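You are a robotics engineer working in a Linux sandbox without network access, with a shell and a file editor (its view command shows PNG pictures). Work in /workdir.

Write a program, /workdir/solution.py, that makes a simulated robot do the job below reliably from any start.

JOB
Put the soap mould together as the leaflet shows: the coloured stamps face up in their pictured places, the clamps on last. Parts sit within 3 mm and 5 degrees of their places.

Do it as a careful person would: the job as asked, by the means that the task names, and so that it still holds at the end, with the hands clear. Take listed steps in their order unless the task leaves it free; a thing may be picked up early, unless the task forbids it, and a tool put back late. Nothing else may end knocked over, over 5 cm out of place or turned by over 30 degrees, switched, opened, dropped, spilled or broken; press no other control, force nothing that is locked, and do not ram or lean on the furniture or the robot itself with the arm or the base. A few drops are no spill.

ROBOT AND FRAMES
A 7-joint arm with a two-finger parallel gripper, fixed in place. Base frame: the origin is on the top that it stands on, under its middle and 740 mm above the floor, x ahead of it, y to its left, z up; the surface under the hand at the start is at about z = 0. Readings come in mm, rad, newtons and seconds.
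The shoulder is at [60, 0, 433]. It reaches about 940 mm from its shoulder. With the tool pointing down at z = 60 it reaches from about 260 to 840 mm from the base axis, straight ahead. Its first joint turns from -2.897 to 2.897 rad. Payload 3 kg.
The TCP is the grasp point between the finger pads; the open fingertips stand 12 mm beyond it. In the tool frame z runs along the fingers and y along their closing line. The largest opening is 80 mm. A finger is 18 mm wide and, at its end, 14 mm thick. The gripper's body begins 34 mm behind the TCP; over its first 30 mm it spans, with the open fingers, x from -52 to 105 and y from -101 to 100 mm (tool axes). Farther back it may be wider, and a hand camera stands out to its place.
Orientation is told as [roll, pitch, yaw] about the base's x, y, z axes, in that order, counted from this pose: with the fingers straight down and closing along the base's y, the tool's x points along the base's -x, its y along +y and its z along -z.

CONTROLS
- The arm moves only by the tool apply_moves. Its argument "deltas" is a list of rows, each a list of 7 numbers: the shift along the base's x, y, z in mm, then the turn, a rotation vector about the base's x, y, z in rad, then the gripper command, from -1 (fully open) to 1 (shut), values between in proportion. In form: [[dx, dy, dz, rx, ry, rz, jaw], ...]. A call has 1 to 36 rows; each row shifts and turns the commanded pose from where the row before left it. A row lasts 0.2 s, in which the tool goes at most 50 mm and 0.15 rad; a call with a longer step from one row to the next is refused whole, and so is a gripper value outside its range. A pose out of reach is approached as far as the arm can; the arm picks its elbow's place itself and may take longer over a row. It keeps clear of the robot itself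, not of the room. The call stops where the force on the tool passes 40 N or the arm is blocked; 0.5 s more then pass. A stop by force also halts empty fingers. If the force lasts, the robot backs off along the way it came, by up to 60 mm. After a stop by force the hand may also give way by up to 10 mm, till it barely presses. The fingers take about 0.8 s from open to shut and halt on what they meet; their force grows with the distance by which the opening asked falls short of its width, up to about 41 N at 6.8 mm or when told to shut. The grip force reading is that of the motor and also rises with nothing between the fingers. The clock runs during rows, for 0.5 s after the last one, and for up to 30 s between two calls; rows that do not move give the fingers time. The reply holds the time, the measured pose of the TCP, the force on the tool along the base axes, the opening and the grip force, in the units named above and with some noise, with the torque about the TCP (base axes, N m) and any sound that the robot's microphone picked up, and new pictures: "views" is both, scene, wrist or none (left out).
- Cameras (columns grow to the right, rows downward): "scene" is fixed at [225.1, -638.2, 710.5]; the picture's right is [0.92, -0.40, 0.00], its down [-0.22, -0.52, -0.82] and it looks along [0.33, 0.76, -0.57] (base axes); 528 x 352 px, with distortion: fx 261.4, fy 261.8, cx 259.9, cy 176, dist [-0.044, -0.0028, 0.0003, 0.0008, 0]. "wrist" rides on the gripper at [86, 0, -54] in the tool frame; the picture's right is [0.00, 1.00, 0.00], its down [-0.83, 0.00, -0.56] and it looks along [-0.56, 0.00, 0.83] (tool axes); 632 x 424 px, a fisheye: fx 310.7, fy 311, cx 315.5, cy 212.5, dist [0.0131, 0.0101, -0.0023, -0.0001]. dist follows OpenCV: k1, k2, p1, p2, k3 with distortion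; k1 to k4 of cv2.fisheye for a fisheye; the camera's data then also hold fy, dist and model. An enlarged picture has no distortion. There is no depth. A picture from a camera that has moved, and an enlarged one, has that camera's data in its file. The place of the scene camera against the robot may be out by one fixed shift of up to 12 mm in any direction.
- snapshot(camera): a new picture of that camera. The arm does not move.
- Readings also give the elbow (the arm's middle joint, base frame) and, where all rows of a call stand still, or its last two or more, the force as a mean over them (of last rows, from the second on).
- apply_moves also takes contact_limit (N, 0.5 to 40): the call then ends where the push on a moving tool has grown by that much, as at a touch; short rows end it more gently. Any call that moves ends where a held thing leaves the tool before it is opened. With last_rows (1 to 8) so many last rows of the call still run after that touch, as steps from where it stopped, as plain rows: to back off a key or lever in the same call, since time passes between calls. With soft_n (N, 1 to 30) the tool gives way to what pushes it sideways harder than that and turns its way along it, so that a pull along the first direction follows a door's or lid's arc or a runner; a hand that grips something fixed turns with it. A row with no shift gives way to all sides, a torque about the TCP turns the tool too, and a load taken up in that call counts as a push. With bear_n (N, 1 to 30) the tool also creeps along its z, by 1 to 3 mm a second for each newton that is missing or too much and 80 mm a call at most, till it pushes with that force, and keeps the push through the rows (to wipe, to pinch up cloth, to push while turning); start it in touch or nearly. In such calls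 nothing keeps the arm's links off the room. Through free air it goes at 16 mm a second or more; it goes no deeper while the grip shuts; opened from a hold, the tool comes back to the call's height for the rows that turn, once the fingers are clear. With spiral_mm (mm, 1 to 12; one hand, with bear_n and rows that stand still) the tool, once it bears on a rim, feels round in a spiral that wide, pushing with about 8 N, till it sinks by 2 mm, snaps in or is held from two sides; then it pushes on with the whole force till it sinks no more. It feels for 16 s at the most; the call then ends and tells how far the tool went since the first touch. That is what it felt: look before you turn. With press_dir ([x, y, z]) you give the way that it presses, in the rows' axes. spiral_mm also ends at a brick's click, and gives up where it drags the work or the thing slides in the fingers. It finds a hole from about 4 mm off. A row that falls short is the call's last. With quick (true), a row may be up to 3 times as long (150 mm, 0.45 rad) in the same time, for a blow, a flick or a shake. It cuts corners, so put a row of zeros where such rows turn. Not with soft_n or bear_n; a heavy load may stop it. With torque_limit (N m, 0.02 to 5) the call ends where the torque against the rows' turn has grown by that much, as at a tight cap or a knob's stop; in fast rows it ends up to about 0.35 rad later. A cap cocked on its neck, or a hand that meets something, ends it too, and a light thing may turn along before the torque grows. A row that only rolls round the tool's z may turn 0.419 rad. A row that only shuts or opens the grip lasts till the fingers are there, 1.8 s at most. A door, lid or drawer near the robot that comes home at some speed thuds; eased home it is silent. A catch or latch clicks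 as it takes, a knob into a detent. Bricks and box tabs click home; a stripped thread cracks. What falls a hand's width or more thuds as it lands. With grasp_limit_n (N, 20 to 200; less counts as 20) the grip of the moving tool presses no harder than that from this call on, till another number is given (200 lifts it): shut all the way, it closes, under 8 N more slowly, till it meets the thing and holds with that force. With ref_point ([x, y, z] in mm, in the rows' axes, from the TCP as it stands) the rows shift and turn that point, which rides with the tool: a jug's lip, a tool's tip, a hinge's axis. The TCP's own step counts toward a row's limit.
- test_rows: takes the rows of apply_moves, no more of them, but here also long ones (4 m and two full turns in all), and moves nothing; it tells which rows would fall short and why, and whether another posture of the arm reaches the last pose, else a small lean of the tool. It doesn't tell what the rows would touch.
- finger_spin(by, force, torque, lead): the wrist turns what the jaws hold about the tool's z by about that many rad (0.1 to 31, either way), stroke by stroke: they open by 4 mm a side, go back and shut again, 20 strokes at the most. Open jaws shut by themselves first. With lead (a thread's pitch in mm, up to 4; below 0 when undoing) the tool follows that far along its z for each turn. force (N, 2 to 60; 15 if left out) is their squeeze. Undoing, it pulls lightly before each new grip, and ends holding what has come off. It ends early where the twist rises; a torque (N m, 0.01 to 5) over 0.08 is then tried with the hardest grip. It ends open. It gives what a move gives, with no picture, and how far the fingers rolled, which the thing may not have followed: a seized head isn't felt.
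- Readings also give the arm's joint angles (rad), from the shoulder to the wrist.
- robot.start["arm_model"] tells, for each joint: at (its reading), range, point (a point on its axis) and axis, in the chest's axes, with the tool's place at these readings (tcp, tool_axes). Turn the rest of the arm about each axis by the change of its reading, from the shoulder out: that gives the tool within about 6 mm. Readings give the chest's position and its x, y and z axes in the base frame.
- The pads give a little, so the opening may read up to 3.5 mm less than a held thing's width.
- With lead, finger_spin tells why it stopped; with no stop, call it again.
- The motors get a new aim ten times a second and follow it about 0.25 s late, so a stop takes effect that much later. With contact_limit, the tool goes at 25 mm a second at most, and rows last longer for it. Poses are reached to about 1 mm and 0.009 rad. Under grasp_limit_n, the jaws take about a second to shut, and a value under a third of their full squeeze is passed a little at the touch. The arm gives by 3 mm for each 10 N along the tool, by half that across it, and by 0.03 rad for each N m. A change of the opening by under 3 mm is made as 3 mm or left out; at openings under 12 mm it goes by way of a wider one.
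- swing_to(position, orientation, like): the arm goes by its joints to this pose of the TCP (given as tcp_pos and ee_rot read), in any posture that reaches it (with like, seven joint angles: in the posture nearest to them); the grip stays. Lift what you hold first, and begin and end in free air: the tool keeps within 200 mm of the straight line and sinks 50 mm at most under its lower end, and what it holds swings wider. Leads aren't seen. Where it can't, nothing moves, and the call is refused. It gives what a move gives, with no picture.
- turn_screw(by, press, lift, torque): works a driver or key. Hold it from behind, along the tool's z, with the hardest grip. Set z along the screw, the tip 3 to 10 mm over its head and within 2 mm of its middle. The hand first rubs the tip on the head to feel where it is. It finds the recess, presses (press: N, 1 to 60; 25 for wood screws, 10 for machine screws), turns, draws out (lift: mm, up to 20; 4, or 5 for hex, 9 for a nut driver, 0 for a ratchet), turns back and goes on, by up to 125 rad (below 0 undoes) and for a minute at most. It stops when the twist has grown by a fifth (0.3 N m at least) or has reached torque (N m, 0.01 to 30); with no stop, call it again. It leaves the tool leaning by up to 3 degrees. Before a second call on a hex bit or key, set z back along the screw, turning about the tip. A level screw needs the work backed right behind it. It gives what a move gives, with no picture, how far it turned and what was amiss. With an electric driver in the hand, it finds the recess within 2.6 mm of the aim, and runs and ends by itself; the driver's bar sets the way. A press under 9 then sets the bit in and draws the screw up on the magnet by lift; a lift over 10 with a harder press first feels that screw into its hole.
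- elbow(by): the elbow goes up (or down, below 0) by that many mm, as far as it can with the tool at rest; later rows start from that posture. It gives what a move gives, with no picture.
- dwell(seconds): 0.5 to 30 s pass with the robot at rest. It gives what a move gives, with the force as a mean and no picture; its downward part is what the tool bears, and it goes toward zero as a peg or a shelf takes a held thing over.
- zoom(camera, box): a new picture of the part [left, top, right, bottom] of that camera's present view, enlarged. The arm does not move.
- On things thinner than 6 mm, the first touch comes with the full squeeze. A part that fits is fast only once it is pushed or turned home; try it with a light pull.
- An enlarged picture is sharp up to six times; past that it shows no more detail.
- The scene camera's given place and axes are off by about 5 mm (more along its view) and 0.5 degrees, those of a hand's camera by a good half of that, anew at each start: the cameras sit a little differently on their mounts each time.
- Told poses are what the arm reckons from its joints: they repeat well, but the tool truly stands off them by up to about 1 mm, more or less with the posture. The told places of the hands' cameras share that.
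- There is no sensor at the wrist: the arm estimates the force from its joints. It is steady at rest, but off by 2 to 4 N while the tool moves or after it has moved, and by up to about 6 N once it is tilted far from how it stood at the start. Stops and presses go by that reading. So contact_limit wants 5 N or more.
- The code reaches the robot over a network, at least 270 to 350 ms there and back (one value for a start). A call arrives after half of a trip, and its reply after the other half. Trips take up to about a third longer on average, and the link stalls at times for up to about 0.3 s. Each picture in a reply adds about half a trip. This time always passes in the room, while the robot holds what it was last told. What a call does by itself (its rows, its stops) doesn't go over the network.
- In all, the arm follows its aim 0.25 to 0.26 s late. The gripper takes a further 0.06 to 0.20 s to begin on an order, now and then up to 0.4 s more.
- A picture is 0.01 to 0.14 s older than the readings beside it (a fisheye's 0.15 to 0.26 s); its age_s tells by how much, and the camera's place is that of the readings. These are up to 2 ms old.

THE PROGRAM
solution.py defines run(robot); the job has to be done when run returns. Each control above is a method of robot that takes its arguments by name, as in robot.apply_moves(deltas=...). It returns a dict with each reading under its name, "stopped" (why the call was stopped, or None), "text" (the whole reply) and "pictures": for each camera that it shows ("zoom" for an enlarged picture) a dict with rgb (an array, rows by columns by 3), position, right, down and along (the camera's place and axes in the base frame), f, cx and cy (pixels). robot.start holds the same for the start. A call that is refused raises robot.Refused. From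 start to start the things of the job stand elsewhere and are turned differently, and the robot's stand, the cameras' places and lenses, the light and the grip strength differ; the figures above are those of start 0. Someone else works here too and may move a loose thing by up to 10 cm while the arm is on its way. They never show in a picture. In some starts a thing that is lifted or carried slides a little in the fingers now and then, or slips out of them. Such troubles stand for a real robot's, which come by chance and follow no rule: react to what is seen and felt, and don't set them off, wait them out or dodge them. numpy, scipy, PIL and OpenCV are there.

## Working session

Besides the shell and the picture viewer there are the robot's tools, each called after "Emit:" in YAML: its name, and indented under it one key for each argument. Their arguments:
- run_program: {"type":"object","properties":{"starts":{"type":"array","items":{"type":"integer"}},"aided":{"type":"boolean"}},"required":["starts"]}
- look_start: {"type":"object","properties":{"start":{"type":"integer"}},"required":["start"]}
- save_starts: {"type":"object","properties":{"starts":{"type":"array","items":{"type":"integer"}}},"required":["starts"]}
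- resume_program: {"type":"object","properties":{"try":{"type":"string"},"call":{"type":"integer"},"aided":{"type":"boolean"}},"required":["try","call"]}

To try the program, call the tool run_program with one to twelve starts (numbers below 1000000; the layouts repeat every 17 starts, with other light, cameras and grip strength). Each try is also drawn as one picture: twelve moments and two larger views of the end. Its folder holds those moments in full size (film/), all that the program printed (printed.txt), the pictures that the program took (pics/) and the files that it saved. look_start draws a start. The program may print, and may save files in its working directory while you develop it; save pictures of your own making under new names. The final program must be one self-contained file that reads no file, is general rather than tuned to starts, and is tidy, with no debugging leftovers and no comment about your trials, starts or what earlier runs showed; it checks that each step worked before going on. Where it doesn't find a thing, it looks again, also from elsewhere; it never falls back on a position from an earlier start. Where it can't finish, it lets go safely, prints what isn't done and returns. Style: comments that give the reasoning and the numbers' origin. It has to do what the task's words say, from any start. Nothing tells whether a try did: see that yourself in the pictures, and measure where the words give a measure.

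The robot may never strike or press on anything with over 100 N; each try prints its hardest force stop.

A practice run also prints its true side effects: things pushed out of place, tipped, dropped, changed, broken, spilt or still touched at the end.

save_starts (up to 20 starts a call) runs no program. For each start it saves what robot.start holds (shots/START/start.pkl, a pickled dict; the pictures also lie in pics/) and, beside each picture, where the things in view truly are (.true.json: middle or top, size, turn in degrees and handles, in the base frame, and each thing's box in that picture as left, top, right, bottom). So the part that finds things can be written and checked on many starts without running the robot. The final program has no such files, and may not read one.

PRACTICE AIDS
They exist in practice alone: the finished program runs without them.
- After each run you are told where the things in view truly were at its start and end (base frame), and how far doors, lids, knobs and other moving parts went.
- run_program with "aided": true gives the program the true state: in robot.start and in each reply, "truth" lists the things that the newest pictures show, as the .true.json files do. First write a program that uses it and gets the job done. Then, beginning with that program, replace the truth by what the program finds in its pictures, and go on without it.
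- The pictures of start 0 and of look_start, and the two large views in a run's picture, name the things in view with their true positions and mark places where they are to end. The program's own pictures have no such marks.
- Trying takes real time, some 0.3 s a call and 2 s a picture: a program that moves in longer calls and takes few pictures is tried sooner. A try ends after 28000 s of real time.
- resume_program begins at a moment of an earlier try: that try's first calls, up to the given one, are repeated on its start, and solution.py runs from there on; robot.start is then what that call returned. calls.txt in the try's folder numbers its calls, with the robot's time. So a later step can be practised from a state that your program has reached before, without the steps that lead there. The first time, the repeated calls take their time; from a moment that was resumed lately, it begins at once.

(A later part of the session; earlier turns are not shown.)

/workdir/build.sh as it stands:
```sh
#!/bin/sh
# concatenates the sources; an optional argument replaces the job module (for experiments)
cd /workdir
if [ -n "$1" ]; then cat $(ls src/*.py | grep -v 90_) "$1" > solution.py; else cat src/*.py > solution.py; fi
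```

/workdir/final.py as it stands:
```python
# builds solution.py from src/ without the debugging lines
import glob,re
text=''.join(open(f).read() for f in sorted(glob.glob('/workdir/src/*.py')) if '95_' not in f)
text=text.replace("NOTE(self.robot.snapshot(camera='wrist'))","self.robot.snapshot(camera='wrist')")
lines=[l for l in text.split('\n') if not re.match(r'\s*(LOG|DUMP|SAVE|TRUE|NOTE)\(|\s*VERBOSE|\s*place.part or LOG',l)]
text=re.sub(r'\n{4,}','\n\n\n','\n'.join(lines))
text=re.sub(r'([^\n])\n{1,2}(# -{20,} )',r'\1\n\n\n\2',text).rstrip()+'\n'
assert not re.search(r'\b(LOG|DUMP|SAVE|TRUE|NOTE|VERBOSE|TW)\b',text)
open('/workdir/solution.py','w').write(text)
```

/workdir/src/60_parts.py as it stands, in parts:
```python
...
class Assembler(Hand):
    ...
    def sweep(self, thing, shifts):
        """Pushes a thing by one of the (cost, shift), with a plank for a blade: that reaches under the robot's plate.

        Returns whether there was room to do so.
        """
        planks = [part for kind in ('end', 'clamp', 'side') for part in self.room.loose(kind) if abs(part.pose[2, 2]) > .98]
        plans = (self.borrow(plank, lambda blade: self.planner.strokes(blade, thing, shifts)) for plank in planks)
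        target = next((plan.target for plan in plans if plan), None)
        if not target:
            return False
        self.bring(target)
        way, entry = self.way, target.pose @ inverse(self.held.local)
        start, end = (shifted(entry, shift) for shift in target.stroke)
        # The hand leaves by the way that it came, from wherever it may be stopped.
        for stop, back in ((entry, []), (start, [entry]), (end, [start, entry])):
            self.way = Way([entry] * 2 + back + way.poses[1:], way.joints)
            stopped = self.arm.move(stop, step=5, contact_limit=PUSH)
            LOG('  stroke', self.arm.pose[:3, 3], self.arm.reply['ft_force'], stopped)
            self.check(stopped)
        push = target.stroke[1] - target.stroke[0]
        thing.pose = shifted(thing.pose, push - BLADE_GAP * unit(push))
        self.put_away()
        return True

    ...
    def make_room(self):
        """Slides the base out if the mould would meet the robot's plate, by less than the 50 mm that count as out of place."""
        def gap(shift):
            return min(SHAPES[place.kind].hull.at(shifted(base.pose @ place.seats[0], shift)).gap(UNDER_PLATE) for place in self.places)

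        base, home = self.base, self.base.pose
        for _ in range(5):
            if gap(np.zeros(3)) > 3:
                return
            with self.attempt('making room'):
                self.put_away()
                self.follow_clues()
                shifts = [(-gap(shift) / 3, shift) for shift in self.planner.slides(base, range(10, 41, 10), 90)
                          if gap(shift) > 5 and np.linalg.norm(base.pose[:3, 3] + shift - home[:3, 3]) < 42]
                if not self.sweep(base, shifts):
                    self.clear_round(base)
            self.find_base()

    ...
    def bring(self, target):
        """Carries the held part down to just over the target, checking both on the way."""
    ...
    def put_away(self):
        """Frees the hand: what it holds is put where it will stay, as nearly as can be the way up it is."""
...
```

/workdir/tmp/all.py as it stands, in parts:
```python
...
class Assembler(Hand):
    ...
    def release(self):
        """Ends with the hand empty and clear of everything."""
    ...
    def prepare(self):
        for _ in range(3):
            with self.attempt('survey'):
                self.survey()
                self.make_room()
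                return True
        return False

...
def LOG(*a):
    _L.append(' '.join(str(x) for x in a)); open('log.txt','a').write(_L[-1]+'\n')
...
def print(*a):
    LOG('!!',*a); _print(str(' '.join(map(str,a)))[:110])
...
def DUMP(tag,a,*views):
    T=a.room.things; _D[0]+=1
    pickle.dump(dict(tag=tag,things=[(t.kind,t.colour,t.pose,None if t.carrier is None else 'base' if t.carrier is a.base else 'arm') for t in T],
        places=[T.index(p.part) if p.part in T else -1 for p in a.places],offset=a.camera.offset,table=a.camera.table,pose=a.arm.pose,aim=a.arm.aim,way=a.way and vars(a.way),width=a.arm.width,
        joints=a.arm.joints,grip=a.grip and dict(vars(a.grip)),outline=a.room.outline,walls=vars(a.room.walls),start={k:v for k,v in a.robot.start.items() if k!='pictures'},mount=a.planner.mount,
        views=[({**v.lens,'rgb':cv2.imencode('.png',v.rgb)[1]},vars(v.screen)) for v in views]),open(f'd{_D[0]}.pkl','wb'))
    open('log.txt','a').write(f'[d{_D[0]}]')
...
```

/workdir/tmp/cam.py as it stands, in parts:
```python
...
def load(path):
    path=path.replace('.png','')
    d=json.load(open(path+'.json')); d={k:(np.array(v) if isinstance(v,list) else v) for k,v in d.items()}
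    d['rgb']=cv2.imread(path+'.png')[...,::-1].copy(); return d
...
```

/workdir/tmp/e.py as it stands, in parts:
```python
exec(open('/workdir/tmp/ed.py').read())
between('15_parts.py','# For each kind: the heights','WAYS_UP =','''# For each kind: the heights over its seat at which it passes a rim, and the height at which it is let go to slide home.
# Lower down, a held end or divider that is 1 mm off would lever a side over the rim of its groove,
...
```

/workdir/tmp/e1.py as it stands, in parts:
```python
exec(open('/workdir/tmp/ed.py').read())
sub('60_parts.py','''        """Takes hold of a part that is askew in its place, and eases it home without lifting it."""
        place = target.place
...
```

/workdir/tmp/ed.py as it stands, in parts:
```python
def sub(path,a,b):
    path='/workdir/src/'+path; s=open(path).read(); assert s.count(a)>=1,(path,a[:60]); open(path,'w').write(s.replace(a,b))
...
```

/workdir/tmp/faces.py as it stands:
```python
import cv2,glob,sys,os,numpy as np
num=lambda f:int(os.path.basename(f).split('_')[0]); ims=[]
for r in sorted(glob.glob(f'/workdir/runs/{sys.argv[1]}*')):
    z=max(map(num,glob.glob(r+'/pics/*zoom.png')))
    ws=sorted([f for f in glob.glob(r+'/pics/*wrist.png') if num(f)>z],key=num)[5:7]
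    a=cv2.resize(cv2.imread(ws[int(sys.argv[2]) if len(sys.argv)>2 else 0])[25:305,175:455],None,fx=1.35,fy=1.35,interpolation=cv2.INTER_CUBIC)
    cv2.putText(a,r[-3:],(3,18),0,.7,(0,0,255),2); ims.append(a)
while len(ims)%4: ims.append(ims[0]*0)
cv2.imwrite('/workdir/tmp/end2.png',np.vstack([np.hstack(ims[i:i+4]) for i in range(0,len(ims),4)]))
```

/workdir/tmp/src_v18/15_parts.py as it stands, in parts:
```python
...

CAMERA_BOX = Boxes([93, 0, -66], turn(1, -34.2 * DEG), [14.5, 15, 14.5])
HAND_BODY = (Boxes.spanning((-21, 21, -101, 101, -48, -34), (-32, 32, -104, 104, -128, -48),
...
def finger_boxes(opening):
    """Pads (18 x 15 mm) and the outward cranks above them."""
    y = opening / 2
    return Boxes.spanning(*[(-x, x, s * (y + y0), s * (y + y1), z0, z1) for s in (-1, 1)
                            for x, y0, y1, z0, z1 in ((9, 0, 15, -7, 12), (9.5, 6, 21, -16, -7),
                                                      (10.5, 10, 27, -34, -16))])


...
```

```bash
cd /workdir && cat > tmp/e2.py <<'E'
exec(open('/workdir/tmp/ed.py').read())
sub('60_parts.py','''        if not target:
            return False
        self.bring(target)
''','''        if not target:
            return False
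        # The base's 10 N may lever a plank out of pads that do not bear all over.  In the open it can next be taken deeper.
        if thing is self.base and self.grip.bite < PAD_LENGTH:
            self.put_away()
            return True
        self.bring(target)
''')
sub('60_parts.py','''        Returns whether there was room to do so.
        """
        planks''','''        Returns whether a plank could be taken up for that.
        """
        planks''')
sub('60_parts.py','''        for _ in range(5):
            if gap(np.zeros(3)) > 3:''','''        for _ in range(8):
            if gap(np.zeros(3)) > 3:''')
sub('15_parts.py','''CAMERA_BOX = ''','''PAD_LENGTH = 19.0
CAMERA_BOX = ''')
sub('15_parts.py','''((9, 0, 15, -7, 12), (9.5''','''((9, 0, 15, 12 - PAD_LENGTH, 12), (9.5''')
E
python3 tmp/e2.py; python3 final.py; for s in 223 225 229 230 231; do echo == $s; cut -c1-260 runs/078_start$s/printed.txt; done; sed -n 262,292p src/60_parts.py
```

```text
== 223
long divider: the long divider cannot be reached
long divider: the long divider cannot be reached
long divider: the long divider is not where it was
The mould is together.
== 225
green stamp: the green stamp is not under the hand
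green stamp: the green stamp is not where it was
The mould is together.
== 229
orange stamp: the orange stamp slipped out
short divider: the short divider slipped out
The mould is together.
== 230
yellow stamp: stopped in row 10: the force on the tool changed by as much as was asked; the commanded pose now lies on the row's line, as far along as the tool got
The mould is together.
== 231
blue stamp: the blue stamp is not under the hand
blue stamp: the blue stamp is not where it was
blue stamp: the blue stamp slipped out
blue stamp: the blue stamp slipped out
long divider: the long divider slipped out
The mould is together.
            if score > SURE:
                break
            part.pose = before
        else:
            raise Trouble(f'the {part.name} is not under the hand')
        tool = part.pose @ grip.tool
        # The arm may land over 1 mm low, so the fingertips keep 2 mm off the table where the bite can spare that.
        tool[2, 3] += max(0, min(grip.bite / 5, 2) - lowest(finger_boxes(arm.opening).at(tool)))
        self.settle_on(shifted(tool, [0, 0, min(grip.bite + 8, arm.aim[2, 3] - tool[2, 3])]))
        stopped = arm.move(tool, step=3, contact_limit=TOUCH + 3)
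        if stopped and arm.pose[2, 3] - tool[2, 3] > 2:
            raise Trouble(f'the fingers met something on the way to the {part.name}: {stopped}')
        self.grasp(plan)

    def grasp(self, plan):
        arm, part, grip = self.arm, plan.part, plan.grip
        arm.set_opening(0)
        LOG('  width', arm.width)
        # The pads give, so the opening reads up to 3.5 mm under the part's width.
        if not -min(3.6, grip.width / 2) < arm.width - grip.width < 1.5:
            arm.set_opening(plan.opening)
            raise Trouble(f'the fingers missed the {part.name}')
        self.held, self.grip, self.held_at = part, grip, arm.pose[:3, 3]
        part.ride(arm)

    # ------------------------------------------------------------ measuring

    def measure_held(self, view, doubt=False):
        """Finds the part in the fingers, where it may have slid or turned between the pads.

        Only its edges count, since its colour is lost in the hand's shadow.
```

```bash
cd /workdir && head -4 runs/078_start224/calls.txt runs/063_start190/calls.txt; grep -c -i "stop" runs/078_start225/calls.txt; cat > tmp/j224.py <<'E'
def run(robot):
    s=pickle.load(open('/workdir/runs/065_start1057/d1.pkl','rb')); robot.start={**s['start'],**robot.start}
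    a=Assembler(robot); print(a.prepare()); a.release()
E
./build.sh tmp/j224.py
```

```text
==> runs/078_start224/calls.txt <==
1 1.1 s apply_moves
2 4.7 s swing_to
3 5.0 s snapshot
4 7.3 s swing_to

==> runs/063_start190/calls.txt <==
1 1.4 s apply_moves
2 4.5 s swing_to
3 4.9 s snapshot
4 7.0 s swing_to
0
```

Emit:
resume_program:
  try: "078_start224"
  call: 3

```text
start 224: the program ran to its end; ended at 231 s after 92 calls; force stops 0; side effects: none; picture: runs/082_start224/film.png
truly, at the start (base frame, mm): pink soap stamp middle [257.0, -184.0, 6.0], turned -4.0 degrees; orange soap stamp middle [175.0, 43.0, 6.0], turned 176.0 degrees; yellow soap stamp middle [177.0, -99.0, 6.0], turned 85.0 degrees; green soap stamp middle [371.0, -175.0, 6.0], turned -42.0 degrees; purple soap stamp middle [581.0, 15.0, 6.0], turned 99.0 degrees; blue soap stamp middle [270.0, -64.0, 6.0], turned -78.0 degrees; dark mould clamp middle [-6.0, 369.0, 14.0], turned -1.0 degrees; dark mould clamp middle [248.0, 567.0, 20.0], turned -90.0 degrees; long divider middle [296.0, 567.0, 29.0], turned -90.0 degrees; mould side middle [344.0, 566.0, 33.0], turned -90.0 degrees; mould side middle [392.0, 566.0, 33.0], turned 90.0 degrees; short divider middle [350.0, -35.0, 29.0], turned -90.0 degrees; short divider middle [392.0, -35.0, 29.0], turned -90.0 degrees; mould end middle [454.0, 236.0, 23.0], turned -69.0 degrees; mould end middle [549.0, -125.0, 6.0], turned -2.0 degrees; slotted rest middle [413.0, -35.0, 10.0], turned -90.0 degrees
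truly, at the end (base frame, mm): pink soap stamp middle [257.0, -184.0, 6.0], turned -4.0 degrees; orange soap stamp middle [175.0, 43.0, 6.0], turned 176.0 degrees; yellow soap stamp middle [177.0, -99.0, 6.0], turned 85.0 degrees; green soap stamp middle [371.0, -175.0, 6.0], turned -42.0 degrees; purple soap stamp middle [581.0, 15.0, 6.0], turned 99.0 degrees; blue soap stamp middle [270.0, -64.0, 6.0], turned -78.0 degrees; dark mould clamp middle [-6.0, 369.0, 14.0], turned -1.0 degrees; dark mould clamp middle [248.0, 567.0, 20.0], turned -90.0 degrees; long divider middle [296.0, 567.0, 29.0], turned -90.0 degrees; mould side middle [344.0, 566.0, 33.0], turned -90.0 degrees; mould side middle [392.0, 566.0, 33.0], turned 90.0 degrees; short divider middle [350.0, -35.0, 29.0], turned -90.0 degrees; short divider middle [392.0, -35.0, 29.0], turned -90.0 degrees; mould end middle [16.0, 508.0, 23.0], turned 95.0 degrees; mould end middle [549.0, -125.0, 6.0], turned -2.0 degrees; soap mould base middle [272.0, 250.0, 12.0], turned -90.0 degrees
True
```

```bash
cd /workdir && python3 final.py; cut -c1-170 $(ls -d runs/*_start224 | tail -1)/log.txt
```

```text
cal 0.59 [234.2 249.8  12. ] [ 1.3  0.4  1.1 -0.1 -0.   0.6]
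[d1]  lacks ['long rest']
[d2]  inspect 0.66 [454.  236.   21.2] up [0. 0. 1.] [-1.   0.6 -1.9  0.3 -0.  -0.1]
    true-est [0.  0.  1.8] tilt 0 est 0.6
  borrow end -5.5 [-20.   0.  25.] [111.9 307.5  26. ] [ -0. -10.   0.] [ 48.  -10.2   0. ]
[d3]  near 0.62 [ 1.2 -0.   1.   0.  -0.1  0.1]
  width 11.6
[d4]  held 0.87 [-1.2  0.3  0.9 -0.4  0.  -0.1]
    true-est [ -37.7  179.3 -143.2] tilt 90 est 0.6
  found base [ 0.3  6.5  1.  -0.   0.6  0.2]
[m1]  locate 0.59 0 0 [ 0.4 -6.6 -1.2  0.1 -0.5 -0.1]
[m2]  locate 0.59 0 0 [-1.4  0.3  0.1 -0.  -0.1  0.1]
[d5]  inspect 0.66 [ 478.2 -292.5   21.2] up [-0.  0.  1.] [ 0.5 -0.  -1.8  1.3  1.  -0.2]
    true-est [-38.6 177.2 -19.9] tilt 90 est 1.6
  borrow end -7.6 [-1.   0.  16.4] [112.  304.3  26. ] [ -0. -30.   0.] [ 48.  -30.1   0. ]
[d6]  near 0.78 [-0.1 -0.2  1.5 -0.6 -1.1  0. ]
  width 12.1
[d7]  held 0.80 [-0.1 -0.2  0.3  0.1 -0.  -0.1]
    true-est [  64.5  342.9 -135.8] tilt 0 est 0.1
  stroke [112.2 305.   41.5] [1.2, 1.0, -1.1] None
  stroke [112.4 275.5  42.1] [1.3, 2.4, -3.0] None
  stroke [157.8 275.1  41.2] [-5.8, -0.4, -0.7] None
[d8]  held 0.83 [ 0.5  0.2 -1.9 -0.3 -0.2 -0.1]
    true-est [-309.8 -412.4 -135.5] tilt 0 est 0.3
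  found base [ 1.2  4.8  0.8  0.2  0.1 -0.6]
[m3][m4][m5]  locate 0.65 0 -6 [ 0.5 -6.3 -0.6 -0.3  0.  -0.2]
[m6]  locate 0.61 0 0 [-0.9 -0.9 -0.3  0.1 -0.1  0.3]
!! True
```

```bash
cd /workdir && python3 final.py && python3 tmp/unused.py; cp solution.py tmp/solution_v19.py; rm -rf tmp/src_v19; cp -r src tmp/src_v19; diff tmp/solution_v18.py solution.py; grep -n -c "LOG\|DUMP\|pickle\|open(" solution.py
```

```text
unused def __add__
unused def __len__
unused const _
142 15 2550
395a396
> PAD_LENGTH = 19.0
406c407
<                             for x, y0, y1, z0, z1 in ((9, 0, 15, -7, 12), (9.5, 6, 21, -16, -7),
---
>                             for x, y0, y1, z0, z1 in ((9, 0, 15, 12 - PAD_LENGTH, 12), (9.5, 6, 21, -16, -7),
1589c1590
<             end = shifted(start, shift + BLADE_GAP * ahead)
---
>             end = shifted(start, shift + hand.at(start).gap(thing.hull) * ahead)
1849a1851
> NUDGES = 3             # at a part that is askew in its place; what does not yield to so many is jammed
1979c1981
<         Returns whether there was room to do so.
---
>         Returns whether a plank could be taken up for that.
1985a1988,1991
>         # The base's 10 N may lever a plank out of pads that do not bear all over.  In the open it can next be taken deeper.
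>         if thing is self.base and self.grip.bite < PAD_LENGTH:
>             self.put_away()
>             return True
2059c2065
<         for _ in range(5):
---
>         for _ in range(8):
2379c2385
<         plan = place.nudges <= 3 and self.planner.plan(part, [target])
---
>         plan = place.nudges <= NUDGES and self.planner.plan(part, [target])
2380a2387,2390
>             # With no room for a grip, a leaning part is pushed back by its top, and by 1.5 mm more for the arm's give.
>             lean = ((target.pose - part.pose) @ [0, 0, target.pose[2, 2] * part.shape.size[2] / 2, 1])[:3] * [1, 1, 0]
>             if place.nudges <= NUDGES and np.linalg.norm(lean) > 2 and self.shove(part, [(0, lean + 1.5 * unit(lean))]):
>                 return self.put_away()
0
```

Emit:
run_program:
  starts: [232,233,234,235,236,237,238,239,240,241,242,243]

```text
start 232: the program ran to its end; ended at 1273 s after 554 calls; force stops 0; side effects: none; picture: runs/083_start232/film.png
truly, at the start (base frame, mm): pink soap stamp middle [485.0, 54.0, 6.0], turned 113.0 degrees; orange soap stamp middle [295.0, -251.0, 6.0], turned 169.0 degrees; yellow soap stamp middle [631.0, -50.0, 6.0], turned 84.0 degrees; green soap stamp middle [219.0, -191.0, 6.0], turned -73.0 degrees; purple soap stamp middle [267.0, -24.0, 6.0], turned -57.0 degrees; blue soap stamp middle [454.0, -224.0, 6.0], turned -138.0 degrees; dark mould clamp middle [184.0, 524.0, 14.0], turned 64.0 degrees; dark mould clamp middle [351.0, 526.0, 20.0], turned -77.0 degrees; long divider middle [398.0, 537.0, 29.0], turned -77.0 degrees; mould side middle [444.0, 548.0, 33.0], turned -77.0 degrees; mould side middle [491.0, 559.0, 33.0], turned 103.0 degrees; short divider middle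 [412.0, -91.0, 29.0], turned -89.0 degrees; short divider middle [454.0, -91.0, 29.0], turned -89.0 degrees; mould end middle [496.0, -91.0, 29.0], turned -89.0 degrees; mould end middle [538.0, -90.0, 29.0], turned -89.0 degrees; slotted rest middle [398.0, 537.0, 10.0], turned -77.0 degrees
truly, at the end (base frame, mm): pink soap stamp middle [326.0, 256.0, 26.0], turned -90.0 degrees; orange soap stamp middle [326.0, 200.0, 26.0], turned -90.0 degrees; yellow soap stamp middle [326.0, 144.0, 26.0], turned -90.0 degrees; green soap stamp middle [250.0, 256.0, 26.0], turned -90.0 degrees; purple soap stamp middle [250.0, 200.0, 26.0], turned -90.0 degrees; blue soap stamp middle [250.0, 144.0, 26.0], turned -90.0 degrees; dark mould clamp middle [288.0, 310.0, 62.0], turned -180.0 degrees; dark mould clamp middle [287.0, 91.0, 62.0], turned 0.0 degrees; long divider middle [287.0, 200.0, 47.0], turned -90.0 degrees; mould side middle [368.0, 201.0, 43.0], turned 90.0 degrees; mould side middle [208.0, 200.0, 43.0], turned -90.0 degrees; short divider middle [287.0, 228.0, 47.0], turned 0.0 degrees; short divider middle [287.0, 172.0, 47.0], turned 180.0 degrees; mould end middle [287.0, 112.0, 47.0], turned 0.0 degrees; mould end middle [287.0, 288.0, 47.0], turned 180.0 degrees; soap mould base middle [284.0, 200.0, 12.0], turned -90.0 degrees
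The mould is together.

start 233: the program ran to its end; ended at 1093 s after 499 calls; force stops 0; side effects: none; picture: runs/083_start233/film.png
truly, at the start (base frame, mm): pink soap stamp middle [324.0, -33.0, 6.0], turned 42.0 degrees; orange soap stamp middle [168.0, -215.0, 6.0], turned -57.0 degrees; yellow soap stamp middle [433.0, -421.0, 6.0], turned 117.0 degrees; green soap stamp middle [310.0, -368.0, 6.0], turned 12.0 degrees; purple soap stamp middle [571.0, -81.0, 6.0], turned -63.0 degrees; blue soap stamp middle [228.0, 49.0, 6.0], turned -135.0 degrees; dark mould clamp middle [747.0, 401.0, 20.0], turned 43.0 degrees; dark mould clamp middle [739.0, 329.0, 20.0], turned -138.0 degrees; long divider middle [772.0, 293.0, 29.0], turned -138.0 degrees; mould side middle [804.0, 258.0, 33.0], turned -138.0 degrees; mould side middle [836.0, 222.0, 33.0], turned 42.0 degrees; short divider middle [376.0, -184.0, 29.0], turned -147.0 degrees; short divider middle [398.0, -219.0, 29.0], turned -147.0 degrees; mould end middle [421.0, -254.0, 29.0], turned -147.0 degrees; mould end middle [444.0, -290.0, 29.0], turned -147.0 degrees; soap mould base middle [484.0, 82.0, 12.0], turned -135.0 degrees
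truly, at the end (base frame, mm): pink soap stamp middle [552.0, 92.0, 26.0], turned 45.0 degrees; orange soap stamp middle [513.0, 52.0, 26.0], turned -135.0 degrees; yellow soap stamp middle [474.0, 13.0, 26.0], turned -135.0 degrees; green soap stamp middle [499.0, 146.0, 26.0], turned -135.0 degrees; purple soap stamp middle [459.0, 107.0, 26.0], turned -135.0 degrees; blue soap stamp middle [420.0, 67.0, 26.0], turned -135.0 degrees; dark mould clamp middle [563.0, 157.0, 62.0], turned 135.0 degrees; dark mould clamp middle [409.0, 3.0, 62.0], turned -45.0 degrees; long divider middle [486.0, 80.0, 47.0], turned -135.0 degrees; mould side middle [430.0, 136.0, 43.0], turned -135.0 degrees; mould side middle [543.0, 23.0, 43.0], turned 45.0 degrees; short divider middle [506.0, 100.0, 47.0], turned -45.0 degrees; short divider middle [466.0, 60.0, 47.0], turned -45.0 degrees; mould end middle [424.0, 18.0, 47.0], turned -45.0 degrees; mould end middle [548.0, 142.0, 47.0], turned 135.0 degrees; soap mould base middle [484.0, 82.0, 12.0], turned -135.0 degrees
The mould is together.

start 234: the program ran to its end; ended at 1373 s after 612 calls; force stops 0; side effects: none; picture: runs/083_start234/film.png
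truly, at the start (base frame, mm): pink soap stamp middle [261.0, -51.0, 6.0], turned 9.0 degrees; orange soap stamp middle [358.0, -139.0, 6.0], turned -129.0 degrees; yellow soap stamp middle [495.0, -344.0, 6.0], turned 38.0 degrees; green soap stamp middle [97.0, -300.0, 6.0], turned 79.0 degrees; purple soap stamp middle [388.0, -334.0, 6.0], turned -55.0 degrees; blue soap stamp middle [113.0, -197.0, 6.0], turned 14.0 degrees; dark mould clamp middle [696.0, 100.0, 14.0], turned -65.0 degrees; dark mould clamp middle [750.0, -337.0, 14.0], turned -170.0 degrees; long divider middle [903.0, -147.0, 29.0], turned 165.0 degrees; mould side middle [890.0, -194.0, 33.0], turned 165.0 degrees; mould side middle [877.0, -240.0, 33.0], turned -15.0 degrees; short divider middle [252.0, -243.0, 29.0], turned 178.0 degrees; short divider middle [250.0, -285.0, 29.0], turned 178.0 degrees; mould end middle [249.0, -327.0, 29.0], turned 178.0 degrees; mould end middle [208.0, -494.0, 23.0], turned -137.0 degrees; soap mould base middle [550.0, -135.0, 12.0], turned 180.0 degrees
truly, at the end (base frame, mm): pink soap stamp middle [606.0, -176.0, 26.0], turned 180.0 degrees; orange soap stamp middle [550.0, -176.0, 26.0], turned -180.0 degrees; yellow soap stamp middle [494.0, -176.0, 26.0], turned -180.0 degrees; green soap stamp middle [606.0, -100.0, 26.0], turned -180.0 degrees; purple soap stamp middle [549.0, -100.0, 26.0], turned 180.0 degrees; blue soap stamp middle [494.0, -100.0, 26.0], turned 0.0 degrees; dark mould clamp middle [658.0, -138.0, 62.0], turned -90.0 degrees; dark mould clamp middle [440.0, -138.0, 62.0], turned -90.0 degrees; long divider middle [549.0, -138.0, 47.0], turned -180.0 degrees; mould side middle [549.0, -218.0, 43.0], turned 0.0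 degrees; mould side middle [549.0, -58.0, 43.0], turned -180.0 degrees; short divider middle [521.0, -138.0, 47.0], turned -90.0 degrees; short divider middle [577.0, -138.0, 47.0], turned 90.0 degrees; mould end middle [461.0, -139.0, 47.0], turned -90.0 degrees; mould end middle [638.0, -138.0, 47.0], turned 90.0 degrees; soap mould base middle [550.0, -135.0, 12.0], turned -180.0 degrees
The mould is together.

start 235: the program ran to its end; ended at 1266 s after 565 calls; force stops 0; side effects: none; picture: runs/083_start235/film.png
truly, at the start (base frame, mm): pink soap stamp middle [332.0, -37.0, 6.0], turned -177.0 degrees; orange soap stamp middle [264.0, 11.0, 6.0], turned -103.0 degrees; yellow soap stamp middle [396.0, -196.0, 6.0], turned -150.0 degrees; green soap stamp middle [289.0, -171.0, 6.0], turned -104.0 degrees; purple soap stamp middle [461.0, 111.0, 6.0], turned 79.0 degrees; blue soap stamp middle [450.0, 289.0, 6.0], turned -87.0 degrees; dark mould clamp middle [87.0, 396.0, 14.0], turned 63.0 degrees; dark mould clamp middle [290.0, 572.0, 20.0], turned -101.0 degrees; long divider middle [374.0, 502.0, 29.0], turned -101.0 degrees; mould side middle [421.0, 493.0, 33.0], turned -101.0 degrees; mould side middle [468.0, 483.0, 33.0], turned 79.0 degrees; short divider middle [410.0, -60.0, 29.0], turned -94.0 degrees; short divider middle [452.0, -63.0, 29.0], turned -94.0 degrees; mould end middle [494.0, -66.0, 29.0], turned -94.0 degrees; mould end middle [614.0, -174.0, 23.0], turned -169.0 degrees; leaflet middle [643.0, 291.0, 133.0], turned -95.0 degrees
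truly, at the end (base frame, mm): pink soap stamp middle [326.0, 256.0, 26.0], turned -90.0 degrees; orange soap stamp middle [326.0, 200.0, 26.0], turned -90.0 degrees; yellow soap stamp middle [326.0, 144.0, 26.0], turned -90.0 degrees; green soap stamp middle [250.0, 256.0, 26.0], turned -90.0 degrees; purple soap stamp middle [250.0, 200.0, 26.0], turned -90.0 degrees; blue soap stamp middle [250.0, 144.0, 26.0], turned 90.0 degrees; dark mould clamp middle [287.0, 91.0, 62.0], turned -180.0 degrees; dark mould clamp middle [288.0, 309.0, 62.0], turned 180.0 degrees; long divider middle [287.0, 199.0, 47.0], turned -90.0 degrees; mould side middle [208.0, 200.0, 43.0], turned -90.0 degrees; mould side middle [368.0, 200.0, 43.0], turned 90.0 degrees; short divider middle [287.0, 228.0, 47.0], turned 0.0 degrees; short divider middle [287.0, 172.0, 47.0], turned -180.0 degrees; mould end middle [287.0, 112.0, 47.0], turned 0.0 degrees; mould end middle [287.0, 288.0, 47.0], turned -180.0 degrees; soap mould base middle [285.0, 200.0, 12.0], turned -90.0 degrees
orange stamp: the orange stamp slipped out
The mould is together.

start 236: the program ran to its end; ended at 1310 s after 562 calls; force stops 0; side effects: none; picture: runs/083_start236/film.png
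truly, at the start (base frame, mm): pink soap stamp middle [487.0, -234.0, 6.0], turned -176.0 degrees; orange soap stamp middle [183.0, -43.0, 6.0], turned -120.0 degrees; yellow soap stamp middle [217.0, -142.0, 6.0], turned -91.0 degrees; green soap stamp middle [152.0, -221.0, 6.0], turned -122.0 degrees; purple soap stamp middle [345.0, -215.0, 6.0], turned 161.0 degrees; blue soap stamp middle [318.0, -77.0, 6.0], turned -68.0 degrees; dark mould clamp middle [168.0, 394.0, 14.0], turned -165.0 degrees; dark mould clamp middle [496.0, 537.0, 14.0], turned 101.0 degrees; long divider middle [313.0, 552.0, 29.0], turned -105.0 degrees; mould side middle [360.0, 540.0, 33.0], turned -105.0 degrees; mould side middle [406.0, 528.0, 33.0], turned 75.0 degrees; short divider middle [411.0, -61.0, 29.0], turned -92.0 degrees; short divider middle [453.0, -63.0, 29.0], turned -92.0 degrees; mould end middle [438.0, 176.0, 23.0], turned -84.0 degrees; mould end middle [506.0, 135.0, 23.0], turned -97.0 degrees; slotted rest middle [474.0, -63.0, 10.0], turned -92.0 degrees
truly, at the end (base frame, mm): pink soap stamp middle [326.0, 256.0, 26.0], turned 90.0 degrees; orange soap stamp middle [326.0, 200.0, 26.0], turned -90.0 degrees; yellow soap stamp middle [326.0, 144.0, 26.0], turned -90.0 degrees; green soap stamp middle [250.0, 256.0, 26.0], turned -90.0 degrees; purple soap stamp middle [250.0, 200.0, 26.0], turned -90.0 degrees; blue soap stamp middle [250.0, 144.0, 26.0], turned -90.0 degrees; dark mould clamp middle [288.0, 91.0, 62.0], turned 0.0 degrees; dark mould clamp middle [288.0, 309.0, 62.0], turned -180.0 degrees; long divider middle [288.0, 200.0, 47.0], turned 90.0 degrees; mould side middle [208.0, 200.0, 43.0], turned -90.0 degrees; mould side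 middle [368.0, 200.0, 43.0], turned 90.0 degrees; short divider middle [288.0, 172.0, 47.0], turned 180.0 degrees; short divider middle [288.0, 228.0, 47.0], turned 0.0 degrees; mould end middle [288.0, 288.0, 47.0], turned 180.0 degrees; mould end middle [288.0, 112.0, 47.0], turned 0.0 degrees; soap mould base middle [284.0, 200.0, 12.0], turned -90.0 degrees
The mould is together.

start 237: the program ran to its end; ended at 1138 s after 519 calls; force stops 0; side effects: none; picture: runs/083_start237/film.png
truly, at the start (base frame, mm): pink soap stamp middle [256.0, -15.0, 6.0], turned -97.0 degrees; orange soap stamp middle [165.0, 66.0, 6.0], turned -80.0 degrees; yellow soap stamp middle [455.0, 178.0, 6.0], turned 114.0 degrees; green soap stamp middle [260.0, -182.0, 6.0], turned -95.0 degrees; purple soap stamp middle [474.0, 305.0, 6.0], turned -161.0 degrees; blue soap stamp middle [326.0, 42.0, 6.0], turned -96.0 degrees; dark mould clamp middle [268.0, 614.0, 20.0], turned -81.0 degrees; dark mould clamp middle [315.0, 622.0, 20.0], turned -81.0 degrees; long divider middle [362.0, 629.0, 29.0], turned -81.0 degrees; mould side middle [410.0, 637.0, 33.0], turned -81.0 degrees; mould side middle [457.0, 645.0, 33.0], turned 99.0 degrees; short divider middle [400.0, 15.0, 29.0], turned -90.0 degrees; short divider middle [442.0, 15.0, 29.0], turned -90.0 degrees; mould end middle [484.0, 15.0, 29.0], turned -90.0 degrees; mould end middle [645.0, 13.0, 23.0], turned 50.0 degrees; soap mould base middle [284.0, 300.0, 12.0], turned -90.0 degrees
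truly, at the end (base frame, mm): pink soap stamp middle [326.0, 356.0, 26.0], turned -90.0 degrees; orange soap stamp middle [326.0, 300.0, 26.0], turned 90.0 degrees; yellow soap stamp middle [326.0, 244.0, 26.0], turned -90.0 degrees; green soap stamp middle [250.0, 355.0, 26.0], turned -90.0 degrees; purple soap stamp middle [250.0, 300.0, 26.0], turned -90.0 degrees; blue soap stamp middle [250.0, 244.0, 26.0], turned -90.0 degrees; dark mould clamp middle [287.0, 191.0, 62.0], turned 0.0 degrees; dark mould clamp middle [288.0, 408.0, 62.0], turned 0.0 degrees; long divider middle [287.0, 300.0, 47.0], turned -90.0 degrees; mould side middle [208.0, 299.0, 43.0], turned -90.0 degrees; mould side middle [368.0, 300.0, 43.0], turned 90.0 degrees; short divider middle [287.0, 328.0, 47.0], turned 0.0 degrees; short divider middle [287.0, 272.0, 47.0], turned 0.0 degrees; mould end middle [287.0, 212.0, 47.0], turned 0.0 degrees; mould end middle [287.0, 388.0, 47.0], turned 180.0 degrees; soap mould base middle [284.0, 300.0, 12.0], turned -90.0 degrees
orange stamp: the orange stamp slipped out
short divider: the short divider slipped out
The mould is together.

start 238: the program ran to its end; ended at 1375 s after 598 calls; force stops 0; side effects: none; picture: runs/083_start238/film.png
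truly, at the start (base frame, mm): pink soap stamp middle [484.0, 113.0, 6.0], turned 141.0 degrees; orange soap stamp middle [264.0, 9.0, 6.0], turned 97.0 degrees; yellow soap stamp middle [331.0, -27.0, 6.0], turned -4.0 degrees; green soap stamp middle [196.0, -200.0, 6.0], turned -67.0 degrees; purple soap stamp middle [671.0, -72.0, 6.0], turned 134.0 degrees; blue soap stamp middle [378.0, -266.0, 6.0], turned -57.0 degrees; dark mould clamp middle [183.0, 459.0, 14.0], turned 78.0 degrees; dark mould clamp middle [525.0, 484.0, 14.0], turned 86.0 degrees; long divider middle [372.0, 534.0, 29.0], turned -82.0 degrees; mould side middle [419.0, 540.0, 33.0], turned -82.0 degrees; mould side middle [467.0, 547.0, 33.0], turned 98.0 degrees; short divider middle [395.0, -93.0, 29.0], turned -101.0 degrees; short divider middle [437.0, -100.0, 29.0], turned -101.0 degrees; mould end middle [478.0, -108.0, 29.0], turned -101.0 degrees; mould end middle [519.0, -116.0, 29.0], turned -101.0 degrees; slotted rest middle [372.0, 534.0, 10.0], turned -82.0 degrees
truly, at the end (base frame, mm): pink soap stamp middle [326.0, 256.0, 26.0], turned -90.0 degrees; orange soap stamp middle [326.0, 201.0, 26.0], turned -90.0 degrees; yellow soap stamp middle [326.0, 144.0, 26.0], turned -90.0 degrees; green soap stamp middle [250.0, 256.0, 26.0], turned -90.0 degrees; purple soap stamp middle [250.0, 200.0, 26.0], turned -90.0 degrees; blue soap stamp middle [250.0, 144.0, 26.0], turned -90.0 degrees; dark mould clamp middle [288.0, 310.0, 62.0], turned 0.0 degrees; dark mould clamp middle [288.0, 92.0, 62.0], turned 0.0 degrees; long divider middle [287.0, 200.0, 47.0], turned -90.0 degrees; mould side middle [208.0, 201.0, 43.0], turned -90.0 degrees; mould side middle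 [368.0, 201.0, 43.0], turned 90.0 degrees; short divider middle [287.0, 228.0, 47.0], turned 0.0 degrees; short divider middle [287.0, 172.0, 47.0], turned 180.0 degrees; mould end middle [287.0, 112.0, 47.0], turned 0.0 degrees; mould end middle [287.0, 288.0, 47.0], turned 180.0 degrees; soap mould base middle [284.0, 200.0, 12.0], turned -90.0 degrees
The mould is together.

start 239: the program ran to its end; ended at 1282 s after 565 calls; force stops 0; side effects: none; picture: runs/083_start239/film.png
truly, at the start (base frame, mm): pink soap stamp middle [335.0, 84.0, 6.0], turned 74.0 degrees; orange soap stamp middle [303.0, 143.0, 6.0], turned -88.0 degrees; yellow soap stamp middle [357.0, 209.0, 6.0], turned -176.0 degrees; green soap stamp middle [455.0, -45.0, 6.0], turned 92.0 degrees; purple soap stamp middle [582.0, 17.0, 6.0], turned 147.0 degrees; blue soap stamp middle [221.0, -32.0, 6.0], turned 38.0 degrees; dark mould clamp middle [102.0, 721.0, 14.0], turned -113.0 degrees; dark mould clamp middle [324.0, 717.0, 20.0], turned -83.0 degrees; long divider middle [371.0, 724.0, 29.0], turned -83.0 degrees; mould side middle [419.0, 730.0, 33.0], turned -83.0 degrees; mould side middle [467.0, 736.0, 33.0], turned 97.0 degrees; short divider middle [416.0, 127.0, 29.0], turned -93.0 degrees; short divider middle [458.0, 125.0, 29.0], turned -93.0 degrees; mould end middle [477.0, 330.0, 23.0], turned 117.0 degrees; mould end middle [661.0, 84.0, 23.0], turned -104.0 degrees; slotted rest middle [479.0, 124.0, 10.0], turned -93.0 degrees
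truly, at the end (base frame, mm): pink soap stamp middle [326.0, 456.0, 26.0], turned 90.0 degrees; orange soap stamp middle [326.0, 400.0, 26.0], turned -90.0 degrees; yellow soap stamp middle [326.0, 344.0, 26.0], turned -90.0 degrees; green soap stamp middle [250.0, 456.0, 26.0], turned -90.0 degrees; purple soap stamp middle [250.0, 400.0, 26.0], turned -90.0 degrees; blue soap stamp middle [250.0, 344.0, 26.0], turned 90.0 degrees; dark mould clamp middle [288.0, 510.0, 62.0], turned 0.0 degrees; dark mould clamp middle [288.0, 291.0, 62.0], turned 180.0 degrees; long divider middle [287.0, 400.0, 47.0], turned -90.0 degrees; mould side middle [208.0, 400.0, 43.0], turned -90.0 degrees; mould side middle [368.0, 400.0, 43.0], turned 90.0 degrees; short divider middle [288.0, 372.0, 47.0], turned 180.0 degrees; short divider middle [288.0, 428.0, 47.0], turned -180.0 degrees; mould end middle [288.0, 488.0, 47.0], turned 180.0 degrees; mould end middle [288.0, 312.0, 47.0], turned 0.0 degrees; soap mould base middle [285.0, 400.0, 12.0], turned -90.0 degrees
The mould is together.

start 240: the program ran to its end; ended at 1175 s after 536 calls; force stops 0; side effects: none; picture: runs/083_start240/film.png
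truly, at the start (base frame, mm): pink soap stamp middle [544.0, -109.0, 6.0], turned 136.0 degrees; orange soap stamp middle [213.0, 45.0, 6.0], turned -164.0 degrees; yellow soap stamp middle [251.0, -49.0, 6.0], turned -2.0 degrees; green soap stamp middle [280.0, -192.0, 6.0], turned 48.0 degrees; purple soap stamp middle [259.0, -367.0, 6.0], turned -166.0 degrees; blue soap stamp middle [197.0, -147.0, 6.0], turned -147.0 degrees; dark mould clamp middle [648.0, 232.0, 20.0], turned -144.0 degrees; dark mould clamp middle [676.0, 193.0, 20.0], turned -144.0 degrees; long divider middle [705.0, 155.0, 29.0], turned -144.0 degrees; mould side middle [733.0, 116.0, 33.0], turned -144.0 degrees; mould side middle [762.0, 78.0, 33.0], turned 36.0 degrees; short divider middle [329.0, -237.0, 29.0], turned -135.0 degrees; short divider middle [359.0, -267.0, 29.0], turned -135.0 degrees; mould end middle [398.0, -154.0, 23.0], turned -41.0 degrees; mould end middle [472.0, -436.0, 23.0], turned -31.0 degrees; soap mould base middle [449.0, 46.0, 12.0], turned -135.0 degrees
truly, at the end (base frame, mm): pink soap stamp middle [517.0, 57.0, 26.0], turned -135.0 degrees; orange soap stamp middle [478.0, 17.0, 26.0], turned 45.0 degrees; yellow soap stamp middle [439.0, -23.0, 26.0], turned -135.0 degrees; green soap stamp middle [464.0, 111.0, 26.0], turned -135.0 degrees; purple soap stamp middle [425.0, 71.0, 26.0], turned -135.0 degrees; blue soap stamp middle [385.0, 31.0, 26.0], turned -135.0 degrees; dark mould clamp middle [528.0, 121.0, 62.0], turned -45.0 degrees; dark mould clamp middle [373.0, -33.0, 62.0], turned -45.0 degrees; long divider middle [451.0, 44.0, 47.0], turned -135.0 degrees; mould side middle [394.0, 100.0, 43.0], turned -135.0 degrees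; mould side middle [508.0, -12.0, 43.0], turned 45.0 degrees; short divider middle [471.0, 64.0, 47.0], turned -45.0 degrees; short divider middle [431.0, 24.0, 47.0], turned -45.0 degrees; mould end middle [389.0, -18.0, 47.0], turned -45.0 degrees; mould end middle [513.0, 106.0, 47.0], turned 135.0 degrees; soap mould base middle [449.0, 46.0, 12.0], turned -135.0 degrees
purple stamp: the purple stamp slipped out
long divider: the long divider is not where it was
The mould is together.

start 241: the program ran to its end; ended at 1558 s after 693 calls; force stops 0; side effects: none; picture: runs/083_start241/film.png
truly, at the start (base frame, mm): pink soap stamp middle [257.0, -184.0, 6.0], turned -4.0 degrees; orange soap stamp middle [175.0, 43.0, 6.0], turned 176.0 degrees; yellow soap stamp middle [177.0, -99.0, 6.0], turned 85.0 degrees; green soap stamp middle [371.0, -175.0, 6.0], turned -42.0 degrees; purple soap stamp middle [581.0, 16.0, 6.0], turned 99.0 degrees; blue soap stamp middle [270.0, -64.0, 6.0], turned -78.0 degrees; dark mould clamp middle [-6.0, 369.0, 14.0], turned -1.0 degrees; dark mould clamp middle [248.0, 567.0, 20.0], turned -90.0 degrees; long divider middle [296.0, 567.0, 29.0], turned -90.0 degrees; mould side middle [344.0, 566.0, 33.0], turned -90.0 degrees; mould side middle [392.0, 566.0, 33.0], turned 90.0 degrees; short divider middle [350.0, -35.0, 29.0], turned -90.0 degrees; short divider middle [392.0, -35.0, 29.0], turned -90.0 degrees; mould end middle [454.0, 236.0, 23.0], turned -69.0 degrees; mould end middle [549.0, -125.0, 6.0], turned -2.0 degrees; leaflet middle [605.0, 326.0, 133.0], turned -90.0 degrees
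truly, at the end (base frame, mm): pink soap stamp middle [313.0, 305.0, 26.0], turned 90.0 degrees; orange soap stamp middle [313.0, 249.0, 26.0], turned -90.0 degrees; yellow soap stamp middle [313.0, 193.0, 26.0], turned -90.0 degrees; green soap stamp middle [238.0, 305.0, 26.0], turned -91.0 degrees; purple soap stamp middle [237.0, 250.0, 26.0], turned -90.0 degrees; blue soap stamp middle [237.0, 194.0, 26.0], turned -90.0 degrees; dark mould clamp middle [276.0, 359.0, 62.0], turned 0.0 degrees; dark mould clamp middle [274.0, 141.0, 62.0], turned 0.0 degrees; long divider middle [275.0, 249.0, 47.0], turned -90.0 degrees; mould side middle [195.0, 250.0, 43.0], turned -90.0 degrees; mould side middle [355.0, 249.0, 43.0], turned 90.0 degrees; short divider middle [275.0, 221.0, 47.0], turned 0.0 degrees; short divider middle [275.0, 277.0, 47.0], turned 0.0 degrees; mould end middle [276.0, 337.0, 47.0], turned 180.0 degrees; mould end middle [274.0, 161.0, 47.0], turned 180.0 degrees; soap mould base middle [272.0, 249.0, 12.0], turned -90.0 degrees
purple stamp: the purple stamp slipped out
end: the end slipped out
long divider: the long divider is not where it was
The mould is together.

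start 242: the program ran to its end; ended at 1201 s after 550 calls; force stops 0; side effects: none; picture: runs/083_start242/film.png
truly, at the start (base frame, mm): pink soap stamp middle [458.0, 260.0, 6.0], turned 46.0 degrees; orange soap stamp middle [464.0, 468.0, 6.0], turned -120.0 degrees; yellow soap stamp middle [362.0, -15.0, 6.0], turned -82.0 degrees; green soap stamp middle [207.0, 156.0, 6.0], turned -95.0 degrees; purple soap stamp middle [292.0, 157.0, 6.0], turned 55.0 degrees; blue soap stamp middle [199.0, 96.0, 6.0], turned -94.0 degrees; dark mould clamp middle [216.0, 766.0, 14.0], turned 109.0 degrees; dark mould clamp middle [350.0, 690.0, 20.0], turned -87.0 degrees; long divider middle [398.0, 692.0, 29.0], turned -87.0 degrees; mould side middle [446.0, 695.0, 33.0], turned -87.0 degrees; mould side middle [494.0, 697.0, 33.0], turned 93.0 degrees; short divider middle [374.0, 113.0, 29.0], turned -86.0 degrees; short divider middle [416.0, 116.0, 29.0], turned -86.0 degrees; mould end middle [632.0, 33.0, 23.0], turned 95.0 degrees; mould end middle [500.0, 122.0, 29.0], turned -86.0 degrees; soap mould base middle [284.0, 400.0, 12.0], turned -90.0 degrees
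truly, at the end (base frame, mm): pink soap stamp middle [326.0, 456.0, 26.0], turned -90.0 degrees; orange soap stamp middle [326.0, 400.0, 26.0], turned 90.0 degrees; yellow soap stamp middle [326.0, 344.0, 26.0], turned -90.0 degrees; green soap stamp middle [250.0, 456.0, 26.0], turned -90.0 degrees; purple soap stamp middle [250.0, 400.0, 26.0], turned -90.0 degrees; blue soap stamp middle [249.0, 344.0, 26.0], turned 90.0 degrees; dark mould clamp middle [288.0, 509.0, 62.0], turned 0.0 degrees; dark mould clamp middle [287.0, 291.0, 62.0], turned 0.0 degrees; long divider middle [287.0, 400.0, 47.0], turned -90.0 degrees; mould side middle [208.0, 400.0, 43.0], turned -90.0 degrees; mould side middle [368.0, 400.0, 43.0], turned 90.0 degrees; short divider middle [287.0, 372.0, 47.0], turned 0.0 degrees; short divider middle [287.0, 428.0, 47.0], turned 0.0 degrees; mould end middle [287.0, 488.0, 47.0], turned 180.0 degrees; mould end middle [287.0, 312.0, 47.0], turned 0.0 degrees; soap mould base middle [284.0, 400.0, 12.0], turned -90.0 degrees
The mould is together.

start 243: the program ran to its end; ended at 1229 s after 554 calls; force stops 0; side effects: none; picture: runs/083_start243/film.png
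truly, at the start (base frame, mm): pink soap stamp middle [265.0, -424.0, 6.0], turned 17.0 degrees; orange soap stamp middle [238.0, -209.0, 6.0], turned 148.0 degrees; yellow soap stamp middle [173.0, -264.0, 6.0], turned -128.0 degrees; green soap stamp middle [19.0, -277.0, 6.0], turned -66.0 degrees; purple soap stamp middle [199.0, -74.0, 6.0], turned -129.0 degrees; blue soap stamp middle [158.0, -132.0, 6.0], turned -112.0 degrees; dark mould clamp middle [467.0, 374.0, 14.0], turned 94.0 degrees; dark mould clamp middle [527.0, -164.0, 14.0], turned -118.0 degrees; long divider middle [666.0, 191.0, 29.0], turned -108.0 degrees; mould side middle [712.0, 176.0, 33.0], turned -108.0 degrees; mould side middle [757.0, 162.0, 33.0], turned 72.0 degrees; short divider middle [294.0, -272.0, 29.0], turned -135.0 degrees; short divider middle [323.0, -302.0, 29.0], turned -135.0 degrees; mould end middle [353.0, -332.0, 29.0], turned -135.0 degrees; mould end middle [465.0, -466.0, 23.0], turned -155.0 degrees; leaflet middle [683.0, -238.0, 133.0], turned -131.0 degrees
truly, at the end (base frame, mm): pink soap stamp middle [482.0, 21.0, 26.0], turned 45.0 degrees; orange soap stamp middle [442.0, -18.0, 26.0], turned -135.0 degrees; yellow soap stamp middle [403.0, -58.0, 26.0], turned -135.0 degrees; green soap stamp middle [428.0, 75.0, 26.0], turned -135.0 degrees; purple soap stamp middle [389.0, 36.0, 26.0], turned -135.0 degrees; blue soap stamp middle [349.0, -4.0, 26.0], turned 45.0 degrees; dark mould clamp middle [493.0, 86.0, 62.0], turned 135.0 degrees; dark mould clamp middle [339.0, -68.0, 62.0], turned -45.0 degrees; long divider middle [415.0, 9.0, 47.0], turned -135.0 degrees; mould side middle [359.0, 65.0, 43.0], turned -135.0 degrees; mould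 side middle [472.0, -48.0, 43.0], turned 45.0 degrees; short divider middle [395.0, -11.0, 47.0], turned -45.0 degrees; short divider middle [435.0, 29.0, 47.0], turned -45.0 degrees; mould end middle [353.0, -53.0, 47.0], turned -45.0 degrees; mould end middle [478.0, 71.0, 47.0], turned 135.0 degrees; soap mould base middle [413.0, 11.0, 12.0], turned -135.0 degrees
blue stamp: the blue stamp is not under the hand
The mould is together.
```

```bash
cd /workdir; python3 tmp/faces.py 083 0 && cp tmp/end2.png tmp/end2_a.png && python3 tmp/faces.py 083 1 && cp tmp/end2.png tmp/end2_b.png; cmp solution.py runs/083_start243/solution.py && echo same; head -22 solution.py; grep -n -i "start [0-9]\|layout\|trial run\|debug\|truth\|earlier run" solution.py
```

```text
same
"""Assembles the soap mould of the leaflet.

Everything is found with the hand camera: box models of the parts are fitted
to the edges in its pictures.  Lengths are in mm, angles in rad, and a pose is
a 4x4 matrix in the robot's base frame unless its name says otherwise.
"""
import contextlib
import functools
import itertools
import math

import cv2
import numpy as np
from scipy.optimize import least_squares
from scipy.spatial.transform import Rotation

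DEG = math.pi / 180


# ---------------------------------------------------------------- geometry

def pose(position=(0, 0, 0), rotation=None):
```

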